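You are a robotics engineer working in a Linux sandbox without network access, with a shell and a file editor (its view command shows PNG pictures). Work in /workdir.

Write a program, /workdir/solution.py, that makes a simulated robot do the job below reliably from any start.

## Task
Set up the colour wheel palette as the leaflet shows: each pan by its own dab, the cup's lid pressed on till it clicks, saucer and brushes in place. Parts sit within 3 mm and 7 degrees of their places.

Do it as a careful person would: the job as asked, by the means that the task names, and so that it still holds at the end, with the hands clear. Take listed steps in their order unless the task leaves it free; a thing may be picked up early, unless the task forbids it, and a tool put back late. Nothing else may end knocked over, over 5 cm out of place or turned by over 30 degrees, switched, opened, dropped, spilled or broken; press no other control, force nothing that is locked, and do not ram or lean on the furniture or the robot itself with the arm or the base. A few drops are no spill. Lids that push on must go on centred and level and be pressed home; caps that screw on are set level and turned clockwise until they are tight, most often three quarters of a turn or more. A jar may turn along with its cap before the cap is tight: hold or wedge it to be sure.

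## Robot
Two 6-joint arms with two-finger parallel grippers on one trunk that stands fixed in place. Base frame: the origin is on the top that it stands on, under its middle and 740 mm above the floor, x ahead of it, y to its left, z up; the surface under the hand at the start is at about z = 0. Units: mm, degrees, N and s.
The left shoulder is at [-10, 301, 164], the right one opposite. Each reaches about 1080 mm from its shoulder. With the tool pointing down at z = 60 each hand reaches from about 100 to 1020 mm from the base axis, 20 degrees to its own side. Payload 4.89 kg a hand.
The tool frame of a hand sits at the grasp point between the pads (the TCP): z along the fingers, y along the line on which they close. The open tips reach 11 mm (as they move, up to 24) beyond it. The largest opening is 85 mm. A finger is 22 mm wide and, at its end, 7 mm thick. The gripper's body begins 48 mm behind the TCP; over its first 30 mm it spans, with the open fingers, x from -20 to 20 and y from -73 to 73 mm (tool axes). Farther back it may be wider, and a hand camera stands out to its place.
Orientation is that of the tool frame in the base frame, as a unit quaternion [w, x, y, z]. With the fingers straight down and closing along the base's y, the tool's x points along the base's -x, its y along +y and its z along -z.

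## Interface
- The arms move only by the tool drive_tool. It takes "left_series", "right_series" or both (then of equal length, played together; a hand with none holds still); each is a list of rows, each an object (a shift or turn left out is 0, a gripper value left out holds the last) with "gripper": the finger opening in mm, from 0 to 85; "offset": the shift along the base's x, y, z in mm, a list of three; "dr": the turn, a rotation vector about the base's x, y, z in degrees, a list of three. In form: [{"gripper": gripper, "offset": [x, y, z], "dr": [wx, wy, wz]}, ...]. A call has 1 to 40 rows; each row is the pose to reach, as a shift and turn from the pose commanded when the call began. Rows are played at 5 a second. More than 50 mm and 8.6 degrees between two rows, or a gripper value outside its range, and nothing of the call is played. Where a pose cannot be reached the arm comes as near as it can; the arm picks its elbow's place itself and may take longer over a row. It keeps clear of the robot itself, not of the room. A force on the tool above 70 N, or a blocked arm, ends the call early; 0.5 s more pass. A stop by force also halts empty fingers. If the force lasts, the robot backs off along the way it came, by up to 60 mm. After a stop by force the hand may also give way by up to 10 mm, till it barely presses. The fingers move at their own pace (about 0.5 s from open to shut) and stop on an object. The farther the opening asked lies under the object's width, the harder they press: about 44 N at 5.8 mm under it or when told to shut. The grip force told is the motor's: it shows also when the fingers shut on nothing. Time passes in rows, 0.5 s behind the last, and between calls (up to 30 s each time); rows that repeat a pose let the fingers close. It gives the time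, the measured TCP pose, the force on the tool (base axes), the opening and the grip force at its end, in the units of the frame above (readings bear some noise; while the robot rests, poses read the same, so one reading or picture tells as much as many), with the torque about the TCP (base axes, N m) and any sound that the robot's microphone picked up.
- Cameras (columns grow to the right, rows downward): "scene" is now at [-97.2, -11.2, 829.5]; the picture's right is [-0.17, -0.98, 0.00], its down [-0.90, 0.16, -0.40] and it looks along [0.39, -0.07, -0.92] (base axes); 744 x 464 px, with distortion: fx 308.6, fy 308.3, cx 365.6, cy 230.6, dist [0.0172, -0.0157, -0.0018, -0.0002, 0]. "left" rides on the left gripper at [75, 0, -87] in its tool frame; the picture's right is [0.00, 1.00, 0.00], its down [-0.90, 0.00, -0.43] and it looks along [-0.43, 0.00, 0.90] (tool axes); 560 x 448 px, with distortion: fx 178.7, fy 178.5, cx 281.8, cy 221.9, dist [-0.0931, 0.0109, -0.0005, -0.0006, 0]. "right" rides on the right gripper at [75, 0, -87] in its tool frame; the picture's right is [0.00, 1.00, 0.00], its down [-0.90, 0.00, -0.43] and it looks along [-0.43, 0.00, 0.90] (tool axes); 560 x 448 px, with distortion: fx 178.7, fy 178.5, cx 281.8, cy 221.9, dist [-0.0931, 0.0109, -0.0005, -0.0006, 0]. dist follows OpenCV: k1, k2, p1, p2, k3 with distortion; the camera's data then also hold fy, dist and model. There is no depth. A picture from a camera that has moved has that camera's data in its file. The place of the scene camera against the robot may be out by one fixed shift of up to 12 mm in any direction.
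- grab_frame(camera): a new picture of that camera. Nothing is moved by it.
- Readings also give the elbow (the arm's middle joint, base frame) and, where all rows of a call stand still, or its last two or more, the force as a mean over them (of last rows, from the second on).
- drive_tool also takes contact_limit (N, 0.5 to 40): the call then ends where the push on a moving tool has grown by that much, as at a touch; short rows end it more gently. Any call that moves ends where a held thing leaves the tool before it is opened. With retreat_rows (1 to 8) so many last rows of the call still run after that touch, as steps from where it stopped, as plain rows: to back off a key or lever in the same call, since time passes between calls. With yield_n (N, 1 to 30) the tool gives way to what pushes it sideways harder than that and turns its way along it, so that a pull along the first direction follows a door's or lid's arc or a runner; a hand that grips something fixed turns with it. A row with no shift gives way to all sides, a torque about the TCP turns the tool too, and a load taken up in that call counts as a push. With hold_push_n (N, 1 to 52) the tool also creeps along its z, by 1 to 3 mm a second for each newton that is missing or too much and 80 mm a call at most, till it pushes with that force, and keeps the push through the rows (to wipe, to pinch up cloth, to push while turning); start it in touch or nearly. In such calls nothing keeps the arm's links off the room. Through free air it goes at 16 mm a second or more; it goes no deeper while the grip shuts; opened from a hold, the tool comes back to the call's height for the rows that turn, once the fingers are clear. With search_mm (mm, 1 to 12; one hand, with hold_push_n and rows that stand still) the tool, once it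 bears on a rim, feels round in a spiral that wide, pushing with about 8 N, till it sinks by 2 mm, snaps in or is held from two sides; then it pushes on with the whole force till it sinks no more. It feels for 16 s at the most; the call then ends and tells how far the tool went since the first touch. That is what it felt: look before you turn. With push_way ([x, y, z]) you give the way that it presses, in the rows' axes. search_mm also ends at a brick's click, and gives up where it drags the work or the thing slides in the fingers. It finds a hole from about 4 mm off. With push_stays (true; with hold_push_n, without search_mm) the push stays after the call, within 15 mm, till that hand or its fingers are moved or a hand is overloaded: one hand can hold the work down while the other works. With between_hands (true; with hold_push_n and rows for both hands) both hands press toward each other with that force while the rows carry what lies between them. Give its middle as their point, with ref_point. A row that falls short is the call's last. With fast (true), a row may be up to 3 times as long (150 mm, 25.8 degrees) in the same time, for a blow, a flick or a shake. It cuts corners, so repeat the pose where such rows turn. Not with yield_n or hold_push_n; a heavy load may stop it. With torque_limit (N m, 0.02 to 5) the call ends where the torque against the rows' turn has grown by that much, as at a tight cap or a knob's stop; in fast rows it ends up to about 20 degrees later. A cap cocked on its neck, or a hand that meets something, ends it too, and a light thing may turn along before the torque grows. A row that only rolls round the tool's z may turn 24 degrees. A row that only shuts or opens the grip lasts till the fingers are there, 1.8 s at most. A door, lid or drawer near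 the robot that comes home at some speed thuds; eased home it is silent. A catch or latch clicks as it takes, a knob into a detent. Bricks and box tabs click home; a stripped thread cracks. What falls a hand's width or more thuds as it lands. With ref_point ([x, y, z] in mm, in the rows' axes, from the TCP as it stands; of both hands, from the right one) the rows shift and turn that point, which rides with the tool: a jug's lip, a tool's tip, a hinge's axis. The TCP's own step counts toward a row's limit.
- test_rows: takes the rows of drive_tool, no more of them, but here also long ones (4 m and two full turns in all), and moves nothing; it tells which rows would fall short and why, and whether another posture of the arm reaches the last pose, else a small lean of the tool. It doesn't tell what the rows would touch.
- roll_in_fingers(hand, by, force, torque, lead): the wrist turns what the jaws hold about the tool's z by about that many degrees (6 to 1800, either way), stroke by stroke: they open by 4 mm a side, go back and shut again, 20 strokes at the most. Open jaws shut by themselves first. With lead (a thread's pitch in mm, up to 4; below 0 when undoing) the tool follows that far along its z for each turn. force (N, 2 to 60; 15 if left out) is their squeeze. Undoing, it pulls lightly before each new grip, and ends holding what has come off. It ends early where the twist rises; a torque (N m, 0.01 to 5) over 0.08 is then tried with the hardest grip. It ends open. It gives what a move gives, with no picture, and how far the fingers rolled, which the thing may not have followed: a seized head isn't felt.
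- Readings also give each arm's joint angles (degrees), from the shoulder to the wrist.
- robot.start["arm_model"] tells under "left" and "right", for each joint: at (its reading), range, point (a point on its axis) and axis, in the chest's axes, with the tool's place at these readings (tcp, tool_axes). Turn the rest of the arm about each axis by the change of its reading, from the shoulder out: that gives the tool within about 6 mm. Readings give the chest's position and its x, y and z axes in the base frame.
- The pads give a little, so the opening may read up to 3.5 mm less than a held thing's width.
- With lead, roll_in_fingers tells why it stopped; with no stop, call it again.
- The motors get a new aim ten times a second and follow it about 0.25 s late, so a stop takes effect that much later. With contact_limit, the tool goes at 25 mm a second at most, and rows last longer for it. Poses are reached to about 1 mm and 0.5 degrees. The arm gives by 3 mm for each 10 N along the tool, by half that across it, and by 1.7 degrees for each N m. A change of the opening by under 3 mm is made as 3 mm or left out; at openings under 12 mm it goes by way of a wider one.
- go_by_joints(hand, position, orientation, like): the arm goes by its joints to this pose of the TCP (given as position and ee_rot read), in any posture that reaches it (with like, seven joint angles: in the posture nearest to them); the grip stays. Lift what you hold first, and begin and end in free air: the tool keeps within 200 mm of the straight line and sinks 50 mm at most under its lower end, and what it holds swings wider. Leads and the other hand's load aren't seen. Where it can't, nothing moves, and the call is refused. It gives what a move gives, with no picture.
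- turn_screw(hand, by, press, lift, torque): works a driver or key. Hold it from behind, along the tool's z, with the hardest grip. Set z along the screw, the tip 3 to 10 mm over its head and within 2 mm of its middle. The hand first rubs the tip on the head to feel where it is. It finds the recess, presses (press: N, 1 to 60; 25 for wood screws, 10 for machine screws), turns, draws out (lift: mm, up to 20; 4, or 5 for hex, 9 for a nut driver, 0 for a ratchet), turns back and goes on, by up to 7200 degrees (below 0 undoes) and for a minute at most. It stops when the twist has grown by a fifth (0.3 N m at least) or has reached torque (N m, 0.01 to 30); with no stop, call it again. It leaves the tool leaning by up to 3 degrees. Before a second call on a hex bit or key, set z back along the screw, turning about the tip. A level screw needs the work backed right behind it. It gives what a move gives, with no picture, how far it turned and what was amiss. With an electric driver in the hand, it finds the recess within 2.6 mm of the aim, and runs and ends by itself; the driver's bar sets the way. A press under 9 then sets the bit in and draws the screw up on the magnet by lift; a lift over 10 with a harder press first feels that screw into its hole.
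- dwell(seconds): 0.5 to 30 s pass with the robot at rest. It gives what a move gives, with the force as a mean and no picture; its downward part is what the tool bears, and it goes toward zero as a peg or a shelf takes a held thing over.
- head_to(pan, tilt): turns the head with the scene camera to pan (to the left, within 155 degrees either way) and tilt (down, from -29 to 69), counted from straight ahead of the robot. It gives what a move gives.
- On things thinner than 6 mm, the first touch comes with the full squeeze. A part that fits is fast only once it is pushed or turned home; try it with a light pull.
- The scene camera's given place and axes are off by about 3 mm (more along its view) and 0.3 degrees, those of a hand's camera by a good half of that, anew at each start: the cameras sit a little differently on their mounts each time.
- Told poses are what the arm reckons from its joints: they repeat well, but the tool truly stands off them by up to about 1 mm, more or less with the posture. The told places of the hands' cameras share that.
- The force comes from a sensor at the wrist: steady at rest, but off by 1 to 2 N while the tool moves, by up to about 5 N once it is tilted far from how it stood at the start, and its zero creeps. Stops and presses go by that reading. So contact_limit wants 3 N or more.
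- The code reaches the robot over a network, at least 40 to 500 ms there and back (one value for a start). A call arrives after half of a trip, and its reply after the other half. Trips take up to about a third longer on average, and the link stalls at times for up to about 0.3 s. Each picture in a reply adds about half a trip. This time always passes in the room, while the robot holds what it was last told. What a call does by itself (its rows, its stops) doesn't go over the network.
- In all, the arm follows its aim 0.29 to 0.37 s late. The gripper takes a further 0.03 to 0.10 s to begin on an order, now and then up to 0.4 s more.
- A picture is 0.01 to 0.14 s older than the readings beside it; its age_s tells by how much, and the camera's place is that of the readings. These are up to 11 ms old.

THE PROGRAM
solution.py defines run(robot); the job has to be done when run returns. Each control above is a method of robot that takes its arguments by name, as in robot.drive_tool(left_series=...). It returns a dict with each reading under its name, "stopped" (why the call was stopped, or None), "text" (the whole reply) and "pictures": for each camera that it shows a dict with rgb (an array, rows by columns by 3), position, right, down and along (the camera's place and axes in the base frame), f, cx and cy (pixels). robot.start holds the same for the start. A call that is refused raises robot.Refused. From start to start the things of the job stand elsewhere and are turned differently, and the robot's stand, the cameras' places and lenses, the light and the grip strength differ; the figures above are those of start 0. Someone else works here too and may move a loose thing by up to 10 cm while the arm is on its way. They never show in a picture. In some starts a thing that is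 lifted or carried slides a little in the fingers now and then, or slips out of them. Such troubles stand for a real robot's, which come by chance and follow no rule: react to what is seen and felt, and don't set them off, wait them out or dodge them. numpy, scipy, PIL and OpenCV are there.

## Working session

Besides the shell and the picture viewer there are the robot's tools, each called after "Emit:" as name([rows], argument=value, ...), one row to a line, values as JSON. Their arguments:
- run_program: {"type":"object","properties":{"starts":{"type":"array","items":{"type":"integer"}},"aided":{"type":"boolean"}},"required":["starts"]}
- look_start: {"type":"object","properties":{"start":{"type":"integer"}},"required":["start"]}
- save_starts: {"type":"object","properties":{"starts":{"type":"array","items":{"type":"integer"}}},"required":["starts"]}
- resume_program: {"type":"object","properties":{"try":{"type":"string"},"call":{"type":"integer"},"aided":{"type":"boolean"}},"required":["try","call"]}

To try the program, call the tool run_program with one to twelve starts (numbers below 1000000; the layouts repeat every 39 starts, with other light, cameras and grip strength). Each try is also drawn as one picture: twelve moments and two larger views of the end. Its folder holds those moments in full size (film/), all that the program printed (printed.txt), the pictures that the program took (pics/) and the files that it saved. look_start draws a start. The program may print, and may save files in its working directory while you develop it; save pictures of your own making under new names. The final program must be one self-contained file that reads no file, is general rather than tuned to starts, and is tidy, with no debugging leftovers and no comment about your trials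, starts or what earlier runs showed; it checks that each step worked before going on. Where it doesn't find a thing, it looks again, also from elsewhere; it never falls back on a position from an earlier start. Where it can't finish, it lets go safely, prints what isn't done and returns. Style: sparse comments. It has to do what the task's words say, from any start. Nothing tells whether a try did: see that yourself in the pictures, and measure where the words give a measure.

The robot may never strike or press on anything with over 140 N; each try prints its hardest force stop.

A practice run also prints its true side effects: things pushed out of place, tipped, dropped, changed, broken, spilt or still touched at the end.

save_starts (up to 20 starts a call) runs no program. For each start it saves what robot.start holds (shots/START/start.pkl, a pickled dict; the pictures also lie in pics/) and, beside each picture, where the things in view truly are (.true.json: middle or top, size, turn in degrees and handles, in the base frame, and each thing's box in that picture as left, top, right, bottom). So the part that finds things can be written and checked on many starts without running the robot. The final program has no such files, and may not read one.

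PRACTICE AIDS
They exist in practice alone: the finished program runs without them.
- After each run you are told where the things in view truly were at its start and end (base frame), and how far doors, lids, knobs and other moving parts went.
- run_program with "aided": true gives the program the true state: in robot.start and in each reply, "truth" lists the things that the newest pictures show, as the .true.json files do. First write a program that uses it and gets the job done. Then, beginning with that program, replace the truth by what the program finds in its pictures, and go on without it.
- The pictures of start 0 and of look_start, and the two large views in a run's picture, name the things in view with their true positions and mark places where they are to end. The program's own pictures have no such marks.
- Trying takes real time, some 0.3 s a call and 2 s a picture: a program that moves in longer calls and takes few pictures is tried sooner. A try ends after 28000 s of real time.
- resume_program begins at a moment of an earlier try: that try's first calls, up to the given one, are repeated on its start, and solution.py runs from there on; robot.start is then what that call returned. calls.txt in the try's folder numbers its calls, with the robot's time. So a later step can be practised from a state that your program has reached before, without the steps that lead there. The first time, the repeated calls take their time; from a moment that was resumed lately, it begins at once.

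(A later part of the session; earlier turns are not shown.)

View /workdir/tmp/a.png

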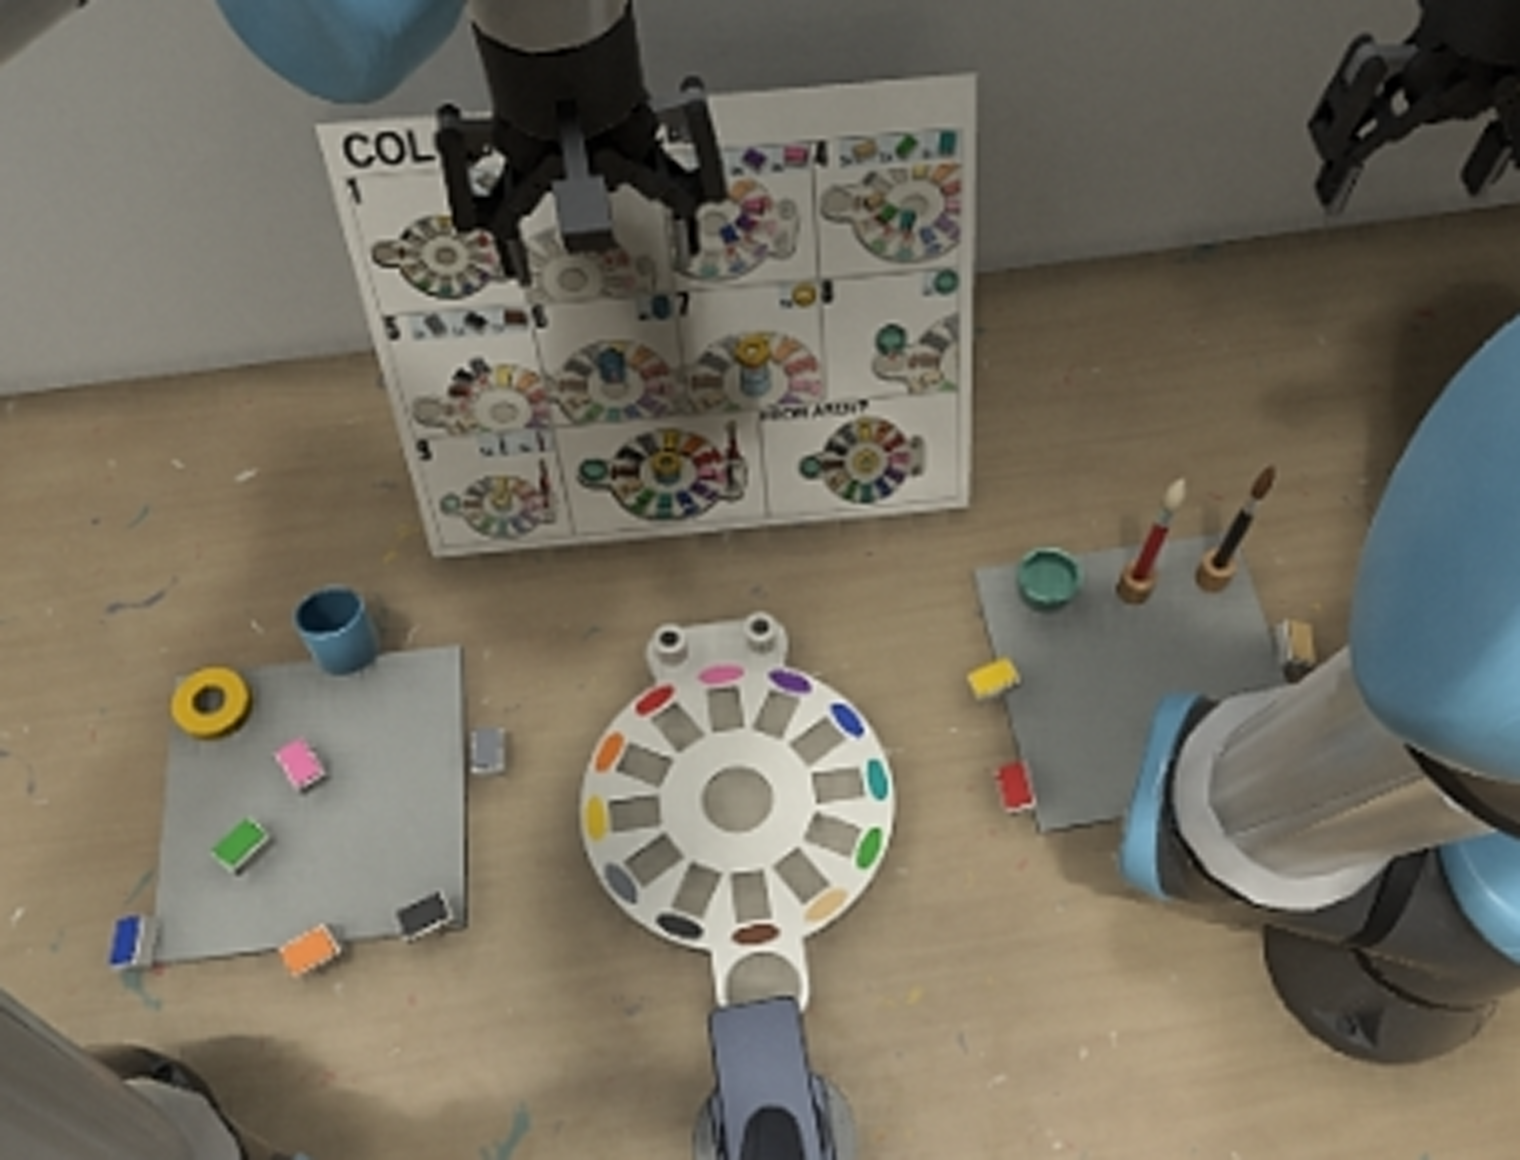

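View /workdir/tmp/b.png

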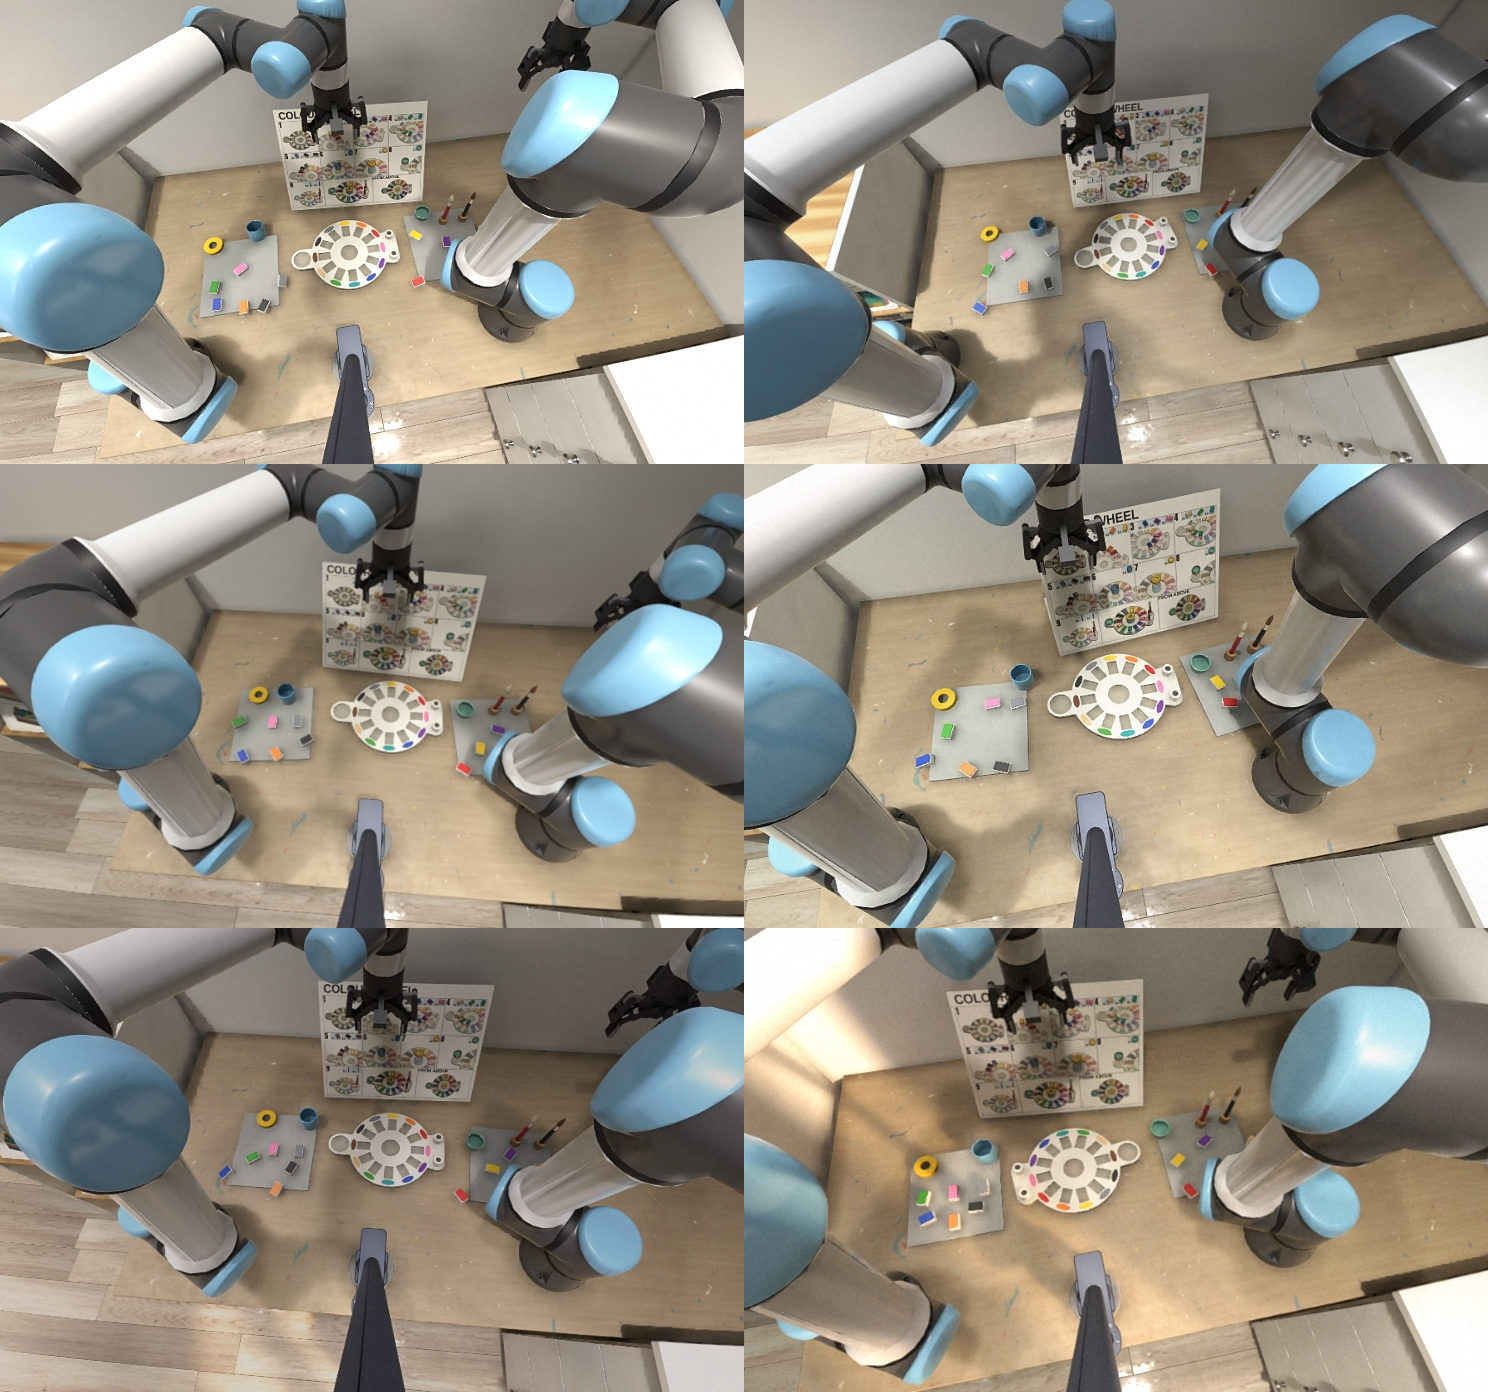

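```bash
cd /workdir; cat > tr.py <<'E'
import json,glob
def truth(s):
    T={}
    for c in ['scene','left','right']:
        for t in json.load(open(f'shots/{s}/pics/000_{c}.true.json'))['things']:
            T.setdefault(t['name'],t)
    return T
E
python3 -c "
from tr import *
import pickle
names=set()
for s in range(39):
    T=truth(s); names|=set(T)
print(names)
for n in sorted(names):
    print(n)
    L=[]
    for s in range(39):
        t=truth(s).get(n)
        if t: L.append('%d:(%d,%d,%d y%d t%d)'%(s,*t['centre'],t['yaw'],t['tilt']))
        if t: sz=t['size']
    print('  ',sz,' '.join(L))
"
```

```text
{'water cup', 'blue paint pan', 'yellow paint pan', 'quill brush', 'grey paint pan', 'wash brush', 'colour wheel palette', 'green paint pan', 'beige paint pan', 'red paint pan', 'glazed saucer', 'orange paint pan', 'purple paint pan', 'teal paint pan', 'splash lid', 'pink paint pan', 'brown paint pan', 'black paint pan'}
beige paint pan
   [34.0, 22.0, 16.0] 0:(293,-437,11 y168 t22) 1:(307,-439,11 y-24 t24) 2:(340,-538,11 y15 t20) 3:(278,-430,13 y100 t18) 4:(303,-452,14 y19 t0) 5:(280,-415,14 y7 t0) 6:(284,-438,11 y-38 t12) 7:(287,-388,14 y11 t0) 8:(282,-474,14 y44 t0) 9:(288,-439,11 y-59 t11) 10:(288,-417,14 y-142 t0) 11:(326,-510,14 y-113 t0) 12:(313,-521,14 y-58 t0) 13:(334,-438,12 y130 t12) 14:(340,-438,11 y-38 t12) 15:(317,-509,14 y22 t0) 16:(319,-475,14 y148 t0) 17:(362,-418,12 y137 t12) 18:(353,-430,11 y176 t19) 19:(388,-487,11 y-19 t24) 20:(279,-419,14 y-74 t0) 21:(287,-488,14 y11 t0) 22:(285,-485,11 y175 t22) 23:(321,-428,13 y52 t18) 24:(294,-402,14 y-168 t0) 25:(296,-435,11 y-168 t16) 26:(283,-424,14 y-78 t0) 27:(326,-438,11 y171 t18) 28:(329,-418,14 y95 t0) 29:(251,-437,12 y115 t12) 30:(283,-520,14 y-99 t0) 31:(285,-365,14 y162 t0) 32:(318,-466,14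 y15 t0) 33:(287,-488,14 y11 t0) 34:(266,-402,14 y161 t0) 35:(287,-438,12 y-57 t11) 36:(322,-425,14 y-150 t0) 37:(285,-397,14 y7 t0) 38:(234,-433,12 y-157 t16)
black paint pan
   [34.0, 22.0, 16.0] 0:(188,211,14 y-74 t0) 1:(184,213,14 y-28 t0) 2:(217,112,14 y12 t0) 3:(236,182,14 y126 t0) 4:(179,176,14 y69 t0) 5:(237,224,14 y158 t0) 6:(243,231,14 y-94 t0) 7:(214,223,14 y9 t0) 8:(209,111,8 y0 t0) 9:(222,203,14 y98 t0) 10:(215,219,14 y8 t0) 11:(229,102,14 y-67 t0) 12:(217,112,14 y12 t0) 13:(221,213,14 y13 t0) 14:(200,209,14 y51 t0) 15:(217,112,14 y12 t0) 16:(203,118,14 y-22 t0) 17:(213,229,14 y11 t0) 18:(243,224,14 y-84 t0) 19:(175,167,13 y-145 t15) 20:(202,197,14 y74 t0) 21:(189,126,14 y-101 t0) 22:(217,162,14 y12 t0) 23:(175,221,12 y-22 t14) 24:(171,215,12 y93 t29) 25:(231,235,14 y-147 t0) 26:(232,207,14 y152 t0) 27:(181,205,14 y-53 t0) 28:(250,160,13 y105 t17) 29:(217,212,14 y12 t0) 30:(213,71,12 y-81 t16) 31:(215,217,14 y7 t0) 32:(217,173,14 y12 t0) 33:(204,129,14 y46 t0) 34:(197,196,14 y-86 t0) 35:(174,208,12 y-141 t14) 36:(173,225,11 y87 t22) 37:(226,178,14 y24 t0) 38:(201,240,14 y151 t0)
blue paint pan
   [34.0, 22.0, 16.0] 0:(203,404,12 y172 t27) 1:(207,335,14 y179 t0) 2:(177,299,8 y53 t0) 3:(180,338,14 y-143 t0) 4:(221,339,12 y97 t14) 5:(212,390,13 y-41 t17) 6:(236,339,14 y-71 t0) 7:(207,335,14 y178 t0) 8:(188,337,14 y142 t0) 9:(180,366,14 y-101 t0) 10:(226,383,14 y-165 t0) 11:(207,282,14 y152 t0) 12:(201,274,14 y42 t0) 14:(206,312,14 y16 t0) 15:(200,230,14 y60 t0) 16:(194,230,14 y-32 t0) 17:(188,329,14 y-21 t0) 18:(191,327,14 y172 t0) 19:(211,273,14 y33 t0) 20:(236,374,14 y-129 t0) 21:(236,249,14 y-26 t0) 22:(217,298,14 y2 t0) 23:(195,349,14 y-71 t0) 24:(186,385,12 y-39 t14) 25:(249,367,14 y-40 t0) 26:(181,378,14 y-122 t0) 27:(212,394,14 y140 t0) 28:(246,352,14 y-143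 t0) 29:(229,393,12 y3 t26) 30:(171,263,11 y98 t21) 31:(226,338,14 y130 t0) 32:(188,350,13 y70 t17) 33:(180,293,14 y121 t0) 34:(200,381,14 y68 t0) 35:(214,371,14 y2 t0) 36:(216,396,12 y30 t14) 37:(198,311,14 y13 t0) 38:(212,391,13 y-138 t17)
brown paint pan
   [34.0, 22.0, 16.0] 0:(187,-422,14 y-23 t0) 1:(184,-418,14 y-80 t0) 2:(218,-508,14 y-50 t0) 3:(219,-392,14 y6 t0) 4:(211,-482,14 y130 t0) 5:(233,-414,14 y89 t0) 6:(243,-380,14 y-67 t0) 7:(216,-419,14 y19 t0) 8:(173,-469,14 y50 t0) 9:(185,-405,14 y53 t0) 10:(214,-420,14 y89 t0) 11:(173,-509,12 y-14 t14) 12:(175,-535,8 y-21 t0) 13:(226,-398,14 y130 t0) 14:(228,-414,14 y-156 t0) 15:(218,-536,14 y-174 t0) 16:(237,-474,14 y101 t0) 19:(220,-471,14 y66 t0) 20:(213,-426,11 y-119 t12) 21:(258,-538,11 y-12 t20) 22:(196,-425,14 y-114 t0) 24:(228,-415,14 y-170 t0) 25:(234,-413,14 y-59 t0) 26:(235,-431,14 y-165 t0) 27:(179,-421,14 y-150 t19) 28:(250,-435,14 y166 t0) 29:(181,-435,12 y-72 t13) 30:(173,-487,12 y67 t15) 32:(228,-470,14 y36 t0) 33:(195,-533,12 y106 t14) 34:(207,-397,14 y-119 t0) 35:(179,-437,12 y-139 t12) 36:(210,-375,14 y-17 t0) 37:(226,-399,14 y50 t0) 38:(212,-366,14 y-12 t0)
colour wheel palette
   [311.0, 220.0, 36.0] 0:(226,-9,18 y-1 t0) 1:(302,-20,18 y-90 t0) 2:(301,-118,18 y-80 t0) 3:(328,-28,18 y-91 t0) 4:(309,-87,18 y-88 t0) 5:(316,-18,18 y-91 t0) 6:(300,-10,18 y98 t0) 7:(302,-20,18 y-90 t0) 8:(302,-70,18 y-90 t0) 9:(244,-31,18 y13 t0) 10:(318,-27,18 y-89 t0) 11:(318,-109,18 y-89 t0) 12:(310,-110,18 y99 t0) 13:(309,-22,18 y-95 t0) 14:(316,-13,18 y-86 t0) 15:(315,-137,18 y-86 t0) 16:(317,-104,18 y-91 t0) 17:(299,-15,18 y-87 t0) 18:(261,6,18 y-5 t0) 19:(233,-28,18 y4 t0) 20:(312,-1,18 y-88 t0) 21:(311,-129,18 y-95 t0) 22:(314,-78,18 y-88 t0) 23:(311,-19,18 y-90 t0) 24:(274,8,18 y-5 t0) 25:(302,-20,18 y-90 t0)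 26:(248,1,18 y-88 t0) 27:(302,-20,18 y-90 t0) 28:(253,-40,18 y-11 t0) 29:(300,-27,18 y-95 t0) 30:(302,-120,18 y-90 t0) 31:(301,-16,18 y-90 t0) 32:(302,-70,18 y-90 t0) 33:(325,-136,18 y-89 t0) 34:(302,-20,18 y-90 t0) 35:(302,-20,18 y-90 t0) 36:(302,-20,18 y-90 t0) 37:(235,-29,18 y-2 t0) 38:(317,-23,18 y-89 t0)
glazed saucer
   [48.0, 48.0, 18.0] 13:(349,-280,15 y96 t0) 17:(389,-223,15 y-71 t0) 18:(387,-230,15 y120 t0) 23:(410,-282,14 y95 t12) 31:(384,-287,15 y118 t0)
green paint pan
   [34.0, 22.0, 16.0] 0:(260,332,14 y-49 t0) 1:(257,345,14 y170 t0) 2:(281,280,14 y158 t0) 3:(276,374,14 y-56 t0) 4:(280,290,14 y-16 t0) 5:(259,330,14 y-54 t0) 6:(287,348,14 y-13 t0) 7:(292,401,12 y-124 t14) 8:(270,333,14 y78 t0) 9:(275,370,14 y-11 t0) 10:(278,366,14 y-149 t0) 11:(266,231,14 y162 t0) 12:(265,292,12 y10 t21) 13:(298,367,14 y112 t0) 14:(297,396,11 y93 t13) 15:(273,206,14 y-83 t0) 16:(288,260,14 y58 t0) 17:(273,367,14 y-130 t0) 18:(270,388,13 y93 t18) 19:(299,286,14 y155 t0) 20:(287,348,14 y-13 t0) 21:(318,288,13 y96 t21) 22:(268,315,14 y123 t0) 23:(284,363,14 y-148 t0) 24:(315,397,8 y-177 t0) 25:(337,390,13 y80 t18) 26:(305,389,14 y-96 t0) 27:(330,319,14 y88 t0) 28:(292,386,12 y-88 t14) 29:(269,319,14 y-170 t0) 30:(269,271,14 y145 t0) 31:(291,397,12 y-103 t13) 32:(265,352,13 y128 t16) 33:(288,290,14 y173 t0) 34:(277,333,14 y112 t0) 35:(316,388,13 y41 t19) 36:(249,323,14 y33 t0) 37:(207,363,12 y-11 t28) 38:(299,381,14 y46 t0)
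grey paint pan
   [34.0, 22.0, 16.0] 0:(307,163,8 y-5 t0) 1:(248,164,11 y-6 t21) 2:(317,99,14 y122 t0) 3:(289,214,14 y9 t0) 4:(324,134,14 y-80 t0) 5:(287,212,14 y4 t0) 6:(287,212,14 y4 t0) 7:(284,219,14 y0 t0) 8:(265,204,14 y38 t0) 9:(283,255,14 y5 t0) 10:(328,245,14 y33 t0) 11:(285,118,14 y4 t0) 12:(287,112,14 y4 t0) 13:(294,184,14 y-19 t0) 14:(254,182,14 y-168 t0) 15:(300,72,13 y-39 t19) 16:(287,112,14 y4 t0) 17:(283,228,14 y3 t0) 18:(330,170,12 y-177 t31) 19:(287,162,14 y4 t0) 20:(275,222,14 y-45 t0) 21:(270,111,14 y-29 t0) 22:(304,154,14 y-72 t0) 23:(286,200,14 y0 t0) 24:(297,220,14 y176 t0) 25:(327,170,13 y89 t19) 26:(288,208,14 y-138 t0) 27:(251,211,14 y69 t0) 28:(301,170,14 y100 t0) 29:(281,190,14 y62 t0) 30:(287,114,14 y3 t0) 31:(284,211,14 y-1 t0) 32:(287,173,14 y4 t0) 33:(259,141,14 y-4 t0) 34:(240,182,13 y52 t16) 35:(264,177,14 y44 t0) 36:(288,178,14 y-130 t0) 37:(296,219,14 y1 t0) 38:(271,198,14 y-40 t0)
orange paint pan
   [34.0, 22.0, 16.0] 0:(178,287,12 y-69 t18) 1:(188,265,14 y178 t0) 2:(217,180,14 y2 t0) 3:(192,254,14 y-139 t0) 4:(185,247,14 y-132 t0) 5:(178,252,13 y-25 t17) 6:(217,280,14 y2 t0) 7:(247,283,14 y2 t0) 8:(191,275,14 y139 t0) 9:(223,282,14 y-35 t0) 10:(237,289,14 y-164 t0) 11:(215,186,14 y2 t0) 12:(217,180,14 y2 t0) 13:(187,299,14 y-69 t0) 14:(209,273,14 y5 t0) 15:(217,180,14 y2 t0) 16:(175,179,12 y-168 t16) 17:(237,295,14 y-110 t0) 18:(214,275,14 y5 t0) 19:(171,225,11 y-96 t21) 20:(200,268,14 y-102 t0) 21:(172,201,11 y-92 t21) 22:(235,226,14 y-122 t0) 23:(203,284,14 y-68 t0) 24:(177,293,14 y65 t0) 25:(235,294,14 y-130 t0) 26:(201,265,14 y138 t0) 27:(212,294,14 y-5 t0) 28:(230,261,14 y17 t0) 29:(199,294,14 y-79 t0) 30:(226,159,14 y13 t0) 31:(221,285,14 y-3 t0) 32:(210,230,14 y-64 t0) 33:(200,242,14 y89 t0) 34:(213,298,14 y-8 t0) 35:(240,293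,14 y11 t0) 36:(226,245,14 y-180 t0) 37:(205,255,14 y90 t0) 38:(214,287,14 y-97 t0)
pink paint pan
   [34.0, 22.0, 16.0] 0:(314,292,14 y-154 t0) 1:(300,277,14 y126 t0) 2:(323,226,14 y-51 t0) 3:(282,282,14 y4 t0) 4:(332,191,14 y93 t0) 5:(287,280,14 y-1 t0) 6:(287,280,14 y-1 t0) 7:(332,275,14 y74 t0) 8:(274,276,14 y-161 t0) 9:(277,302,14 y0 t0) 10:(349,328,14 y173 t0) 11:(285,186,14 y-1 t0) 12:(287,180,14 y-1 t0) 13:(290,282,14 y0 t0) 14:(262,289,14 y91 t0) 15:(289,158,14 y98 t0) 16:(346,163,14 y-169 t0) 17:(299,280,14 y-23 t0) 18:(268,316,14 y79 t0) 19:(269,216,14 y-80 t0) 20:(303,293,14 y-123 t0) 21:(287,180,14 y-1 t0) 22:(332,207,14 y-123 t0) 23:(258,273,14 y133 t0) 24:(268,279,14 y79 t0) 25:(287,280,14 y-1 t0) 26:(276,269,14 y-128 t0) 27:(282,285,14 y-8 t0) 28:(289,271,14 y0 t0) 29:(279,253,14 y51 t0) 30:(321,172,14 y-156 t0) 31:(290,279,14 y-6 t0) 32:(334,190,14 y-87 t0) 33:(313,258,14 y148 t0) 34:(318,271,14 y-74 t0) 35:(321,281,14 y84 t0) 36:(287,280,14 y-1 t0) 37:(281,259,14 y10 t0) 38:(272,280,14 y-3 t0)
purple paint pan
   [34.0, 22.0, 16.0] 0:(246,-331,14 y-68 t0) 1:(287,-320,14 y-9 t0) 2:(272,-456,14 y-98 t0) 3:(299,-329,14 y76 t0) 4:(293,-385,14 y0 t0) 5:(316,-343,14 y-36 t0) 6:(308,-324,14 y-54 t0) 7:(240,-316,14 y25 t0) 8:(268,-371,14 y-9 t0) 9:(271,-325,14 y107 t0) 10:(307,-298,14 y-148 t0) 11:(301,-405,14 y-144 t0) 12:(305,-414,14 y-8 t0) 13:(307,-343,14 y-122 t0) 14:(248,-362,14 y32 t0) 15:(303,-442,14 y3 t0) 16:(265,-414,14 y-85 t0) 17:(327,-289,14 y-18 t0) 18:(335,-326,14 y83 t0) 19:(278,-353,14 y147 t0) 20:(267,-330,14 y-78 t0) 21:(297,-421,14 y-154 t0) 22:(266,-381,14 y-88 t0) 23:(315,-313,14 y146 t0) 24:(288,-299,14 y-44 t0) 25:(277,-357,14 y-93 t0) 26:(277,-311,14 y96 t0) 27:(287,-320,14 y-9 t0) 28:(303,-365,14 y-156 t0) 29:(324,-308,14 y75 t0) 30:(305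,-414,14 y-159 t0) 31:(273,-320,14 y-14 t0) 32:(299,-391,14 y48 t0) 33:(311,-418,14 y23 t0) 34:(312,-325,14 y-83 t0) 35:(237,-360,14 y-19 t0) 36:(309,-311,14 y-16 t0) 37:(296,-309,14 y-154 t0) 38:(306,-341,14 y17 t0)
quill brush
   [12.0, 12.0, 140.0] 0:(362,-394,76 y-90 t0) 1:(362,-394,76 y-90 t0) 2:(362,-494,76 y-90 t0) 3:(364,-389,76 y-86 t0) 4:(378,-446,76 y-81 t0) 5:(354,-426,76 y-94 t0) 6:(362,-394,76 y-90 t0) 7:(362,-394,76 y-90 t0) 8:(343,-445,76 y-90 t0) 9:(362,-394,76 y-90 t0) 10:(362,-394,76 y-90 t0) 11:(362,-494,76 y-90 t0) 12:(362,-494,76 y-90 t0) 13:(362,-394,76 y-90 t0) 14:(362,-394,76 y-90 t0) 15:(391,-499,76 y-78 t0) 16:(362,-494,76 y-90 t0) 17:(377,-373,76 y-86 t0) 18:(372,-388,76 y-91 t0) 19:(362,-444,76 y-90 t0) 20:(329,-416,76 y-107 t0) 21:(362,-494,76 y-90 t0) 22:(362,-444,76 y-90 t0) 23:(362,-394,76 y-90 t0) 24:(383,-376,76 y-82 t0) 25:(362,-394,76 y-90 t0) 26:(365,-402,76 y-90 t0) 27:(362,-394,76 y-90 t0) 28:(374,-419,76 y-89 t0) 29:(362,-394,76 y-90 t0) 30:(362,-494,76 y-90 t0) 31:(341,-400,76 y-95 t0) 32:(362,-444,76 y-90 t0) 33:(362,-494,76 y-90 t0) 34:(362,-394,76 y-90 t0) 35:(362,-394,76 y-90 t0) 36:(375,-406,76 y-94 t0) 37:(359,-408,76 y-94 t0) 38:(362,-394,76 y-90 t0)
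red paint pan
   [34.0, 22.0, 16.0] 0:(215,-206,11 y0 t21) 1:(181,-208,12 y-81 t17) 2:(189,-347,14 y-158 t0) 3:(185,-229,14 y-121 t0) 4:(244,-346,14 y-102 t0) 5:(197,-213,8 y-142 t0) 6:(190,-253,14 y26 t0) 7:(217,-252,14 y1 t0) 8:(217,-311,14 y-19 t0) 9:(174,-221,12 y-29 t14) 10:(214,-224,14 y-173 t0) 11:(246,-305,11 y170 t17) 12:(186,-360,14 y132 t0) 13:(234,-246,14 y-139 t0) 14:(173,-264,12 y48 t14) 15:(239,-394,14 y135 t0) 16:(179,-318,13 y2 t22) 17:(189,-224,14 y29 t0) 18:(181,-229,11 y-140 t11) 19:(166,-279,11 y86 t90) 20:(199,-227,14 y15 t0) 21:(193,-341,14 y-134 t0) 22:(183,-285,14 y-63 t0) 23:(204,-218,14 y59 t0) 24:(237,-226,14 y-6 t0) 25:(176,-209,11 y-116 t23) 26:(231,-214,12 y-170 t18) 27:(184,-244,14 y19 t0) 28:(241,-294,14 y109 t0) 29:(179,-231,13 y-155 t18) 30:(171,-349,12 y58 t13) 31:(182,-227,14 y-114 t0) 32:(198,-316,14 y35 t0) 33:(182,-306,12 y91 t15) 34:(173,-225,12 y-118 t15) 35:(212,-208,12 y118 t15) 36:(208,-220,14 y-53 t0) 37:(234,-207,8 y178 t0) 38:(215,-232,14 y-105 t0)
splash lid
   [54.0, 52.0, 12.0] 23:(401,365,10 y-11 t9)
teal paint pan
   [34.0, 22.0, 16.0] 0:(171,-291,11 y-107 t19) 1:(175,-315,12 y-138 t15) 2:(217,-420,14 y-12 t0) 3:(214,-324,14 y-8 t0) 4:(233,-410,14 y-121 t0) 5:(214,-342,14 y-16 t0) 6:(236,-324,14 y-118 t0) 7:(168,-334,11 y89 t90) 8:(198,-370,14 y-12 t0) 9:(174,-344,12 y39 t14) 10:(172,-350,11 y-100 t17) 11:(211,-449,14 y112 t0) 12:(232,-438,14 y158 t0) 13:(233,-308,14 y-10 t0) 14:(186,-322,14 y1 t0) 15:(250,-450,14 y-8 t0) 16:(217,-420,14 y-12 t0) 17:(247,-297,14 y-55 t0) 18:(246,-297,14 y-69 t0) 19:(197,-382,14 y-24 t0) 20:(188,-281,14 y-175 t0) 21:(208,-432,14 y-79 t0) 22:(206,-351,14 y-103 t0) 24:(214,-350,14 y-48 t0) 25:(232,-306,14 y50 t0) 26:(187,-335,14 y138 t0) 27:(189,-298,14 y178 t0) 28:(231,-368,14 y-55 t0) 29:(171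,-337,11 y-93 t19) 30:(227,-444,14 y-22 t0) 31:(227,-291,14 y101 t0) 32:(176,-375,13 y150 t16) 33:(217,-420,14 y-12 t0) 34:(173,-294,12 y-52 t14) 35:(178,-340,13 y-54 t19) 36:(241,-303,14 y-171 t0) 37:(237,-302,14 y-98 t0) 38:(195,-297,14 y-68 t0)
wash brush
   [15.0, 15.0, 140.0] 0:(362,-332,76 y-90 t0) 1:(362,-332,76 y-90 t0) 2:(362,-432,76 y-90 t0) 3:(360,-327,76 y-86 t0) 4:(369,-385,76 y-81 t0) 5:(358,-364,76 y-94 t0) 6:(362,-332,76 y-90 t0) 7:(362,-332,76 y-90 t0) 8:(343,-383,76 y-90 t0) 9:(362,-332,76 y-90 t0) 10:(362,-332,76 y-90 t0) 11:(362,-432,76 y-90 t0) 12:(362,-432,76 y-90 t0) 13:(362,-332,76 y-90 t0) 14:(362,-332,76 y-90 t0) 15:(379,-438,76 y-78 t0) 16:(362,-432,76 y-90 t0) 17:(372,-312,76 y-86 t0) 18:(373,-326,76 y-91 t0) 19:(362,-382,76 y-90 t0) 20:(347,-356,76 y-107 t0) 21:(362,-432,76 y-90 t0) 22:(362,-382,76 y-90 t0) 23:(362,-332,76 y-90 t0) 24:(373,-315,76 y-82 t0) 25:(362,-332,76 y-90 t0) 26:(365,-340,76 y-90 t0) 27:(362,-332,76 y-90 t0) 28:(373,-357,76 y-89 t0) 29:(362,-332,76 y-90 t0) 30:(362,-432,76 y-90 t0) 31:(347,-339,76 y-95 t0) 32:(362,-382,76 y-90 t0) 33:(362,-432,76 y-90 t0) 34:(362,-332,76 y-90 t0) 35:(362,-332,76 y-90 t0) 36:(379,-344,76 y-94 t0) 37:(363,-346,76 y-94 t0) 38:(362,-332,76 y-90 t0)
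water cup
   [48.0, 48.0, 44.0] 0:(412,261,27 y-38 t13) 1:(411,231,27 y-64 t13) 2:(397,131,28 y28 t0) 3:(365,255,28 y-105 t0) 4:(382,117,28 y7 t0) 5:(379,196,28 y5 t0) 6:(372,202,28 y-72 t0) 7:(369,184,28 y-57 t0) 8:(390,224,28 y127 t0) 9:(359,271,28 y-16 t0) 10:(415,257,26 y-4 t11) 11:(395,170,28 y46 t0) 12:(372,122,28 y16 t0) 13:(366,215,28 y-89 t0) 14:(350,235,28 y-138 t0) 15:(362,112,28 y-90 t0) 16:(385,103,28 y-93 t0) 17:(346,211,28 y148 t0) 18:(379,253,28 y99 t0) 19:(362,162,28 y-90 t0) 20:(378,250,28 y-42 t0) 21:(362,112,28 y-90 t0) 22:(374,137,28 y-121 t0) 23:(349,216,28 y13 t0) 24:(394,221,28 y-37 t0) 25:(415,192,26 y0 t11) 26:(381,249,28 y-40 t0) 27:(367,186,28 y-99 t0) 28:(366,204,28 y-89 t0) 29:(366,194,28 y179 t0) 30:(362,114,28 y-90 t0) 31:(389,220,28 y54 t0) 32:(414,140,26 y71 t11) 33:(324,185,28 y91 t0) 34:(401,232,26 y-88 t12) 35:(412,217,26 y-81 t13) 36:(373,213,28 y-5 t0) 37:(398,220,28 y82 t0) 38:(338,193,28 y146 t0)
yellow paint pan
   [34.0, 22.0, 16.0] 0:(301,-208,12 y101 t16) 1:(324,-236,14 y44 t0) 2:(267,-344,14 y132 t0) 3:(243,-277,14 y-10 t0) 4:(300,-333,14 y20 t0) 5:(272,-295,14 y79 t0) 6:(270,-247,14 y127 t0) 7:(308,-246,14 y67 t0) 8:(268,-303,14 y-8 t0) 9:(338,-264,14 y-45 t0) 10:(310,-237,14 y93 t0) 11:(287,-352,14 y-8 t0) 12:(286,-318,14 y138 t0) 13:(287,-252,14 y-8 t0) 14:(257,-287,14 y-127 t0) 15:(307,-377,14 y-153 t0) 16:(268,-336,14 y97 t0) 17:(289,-222,14 y97 t0) 18:(315,-255,14 y39 t0) 19:(283,-270,14 y44 t0) 20:(295,-211,12 y-13 t30) 21:(249,-342,14 y115 t0) 22:(300,-279,14 y22 t0) 23:(267,-241,14 y109 t0) 24:(283,-205,13 y-59 t17) 25:(325,-231,14 y120 t0) 26:(291,-260,14 y-8 t0) 27:(244,-211,13 y-160 t23) 28:(297,-278,14 y-7 t0) 29:(302,-250,14 y71 t0) 30:(280,-309,13 y117 t15) 31:(280,-252,14 y-13 t0) 32:(281,-256,12 y23 t15) 33:(287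,-352,14 y-8 t0) 34:(317,-204,11 y171 t22) 35:(287,-252,14 y-8 t0) 36:(297,-216,13 y137 t17) 37:(294,-262,14 y-12 t0) 38:(287,-252,14 y-8 t0)
```

Emit:
look_start(start=4)

```text
time_s: 0.0
left_position: [474.5, -21.7, 268.4]
left_ee_rot: [0.001, -0.001, 1.0, -0.001]
left_contact_force: [0.0, 0.0, 0.0]
left_wrist_torque: [0.0, 0.0, 0.0]
left_opening: 85.3
left_finger_force: 0.0
left_joint angles: [34.1, 14.2, 0.0, 85.5, 99.8, 90.0, 34.1]
left_elbow: [141.9, 355.9, 576.0]
right_position: [301.5, -774.8, 297.6]
right_ee_rot: [0.0, 0.0, 1.0, 0.0]
right_contact_force: [0.0, 0.0, 0.0]
right_wrist_torque: [0.0, 0.0, 0.0]
right_opening: 85.3
right_finger_force: 0.0
right_joint angles: [-74.0, -11.1, 0.0, 107.2, 96.1, 90.0, -74.0]
right_elbow: [44.0, -339.0, 581.0]
chest position: [-0.1, 0.2, 164.0]
chest axes: [[1.0, 0.0004, 0.0], [-0.0004, 1.0, 0.0], [0.0, 0.0, 1.0]]
head pan, tilt: [-9.3, 63.4]
pictures: runs/003_start4/pics/000_scene.png, runs/003_start4/pics/000_right.png, runs/003_start4/pics/000_left.png
```

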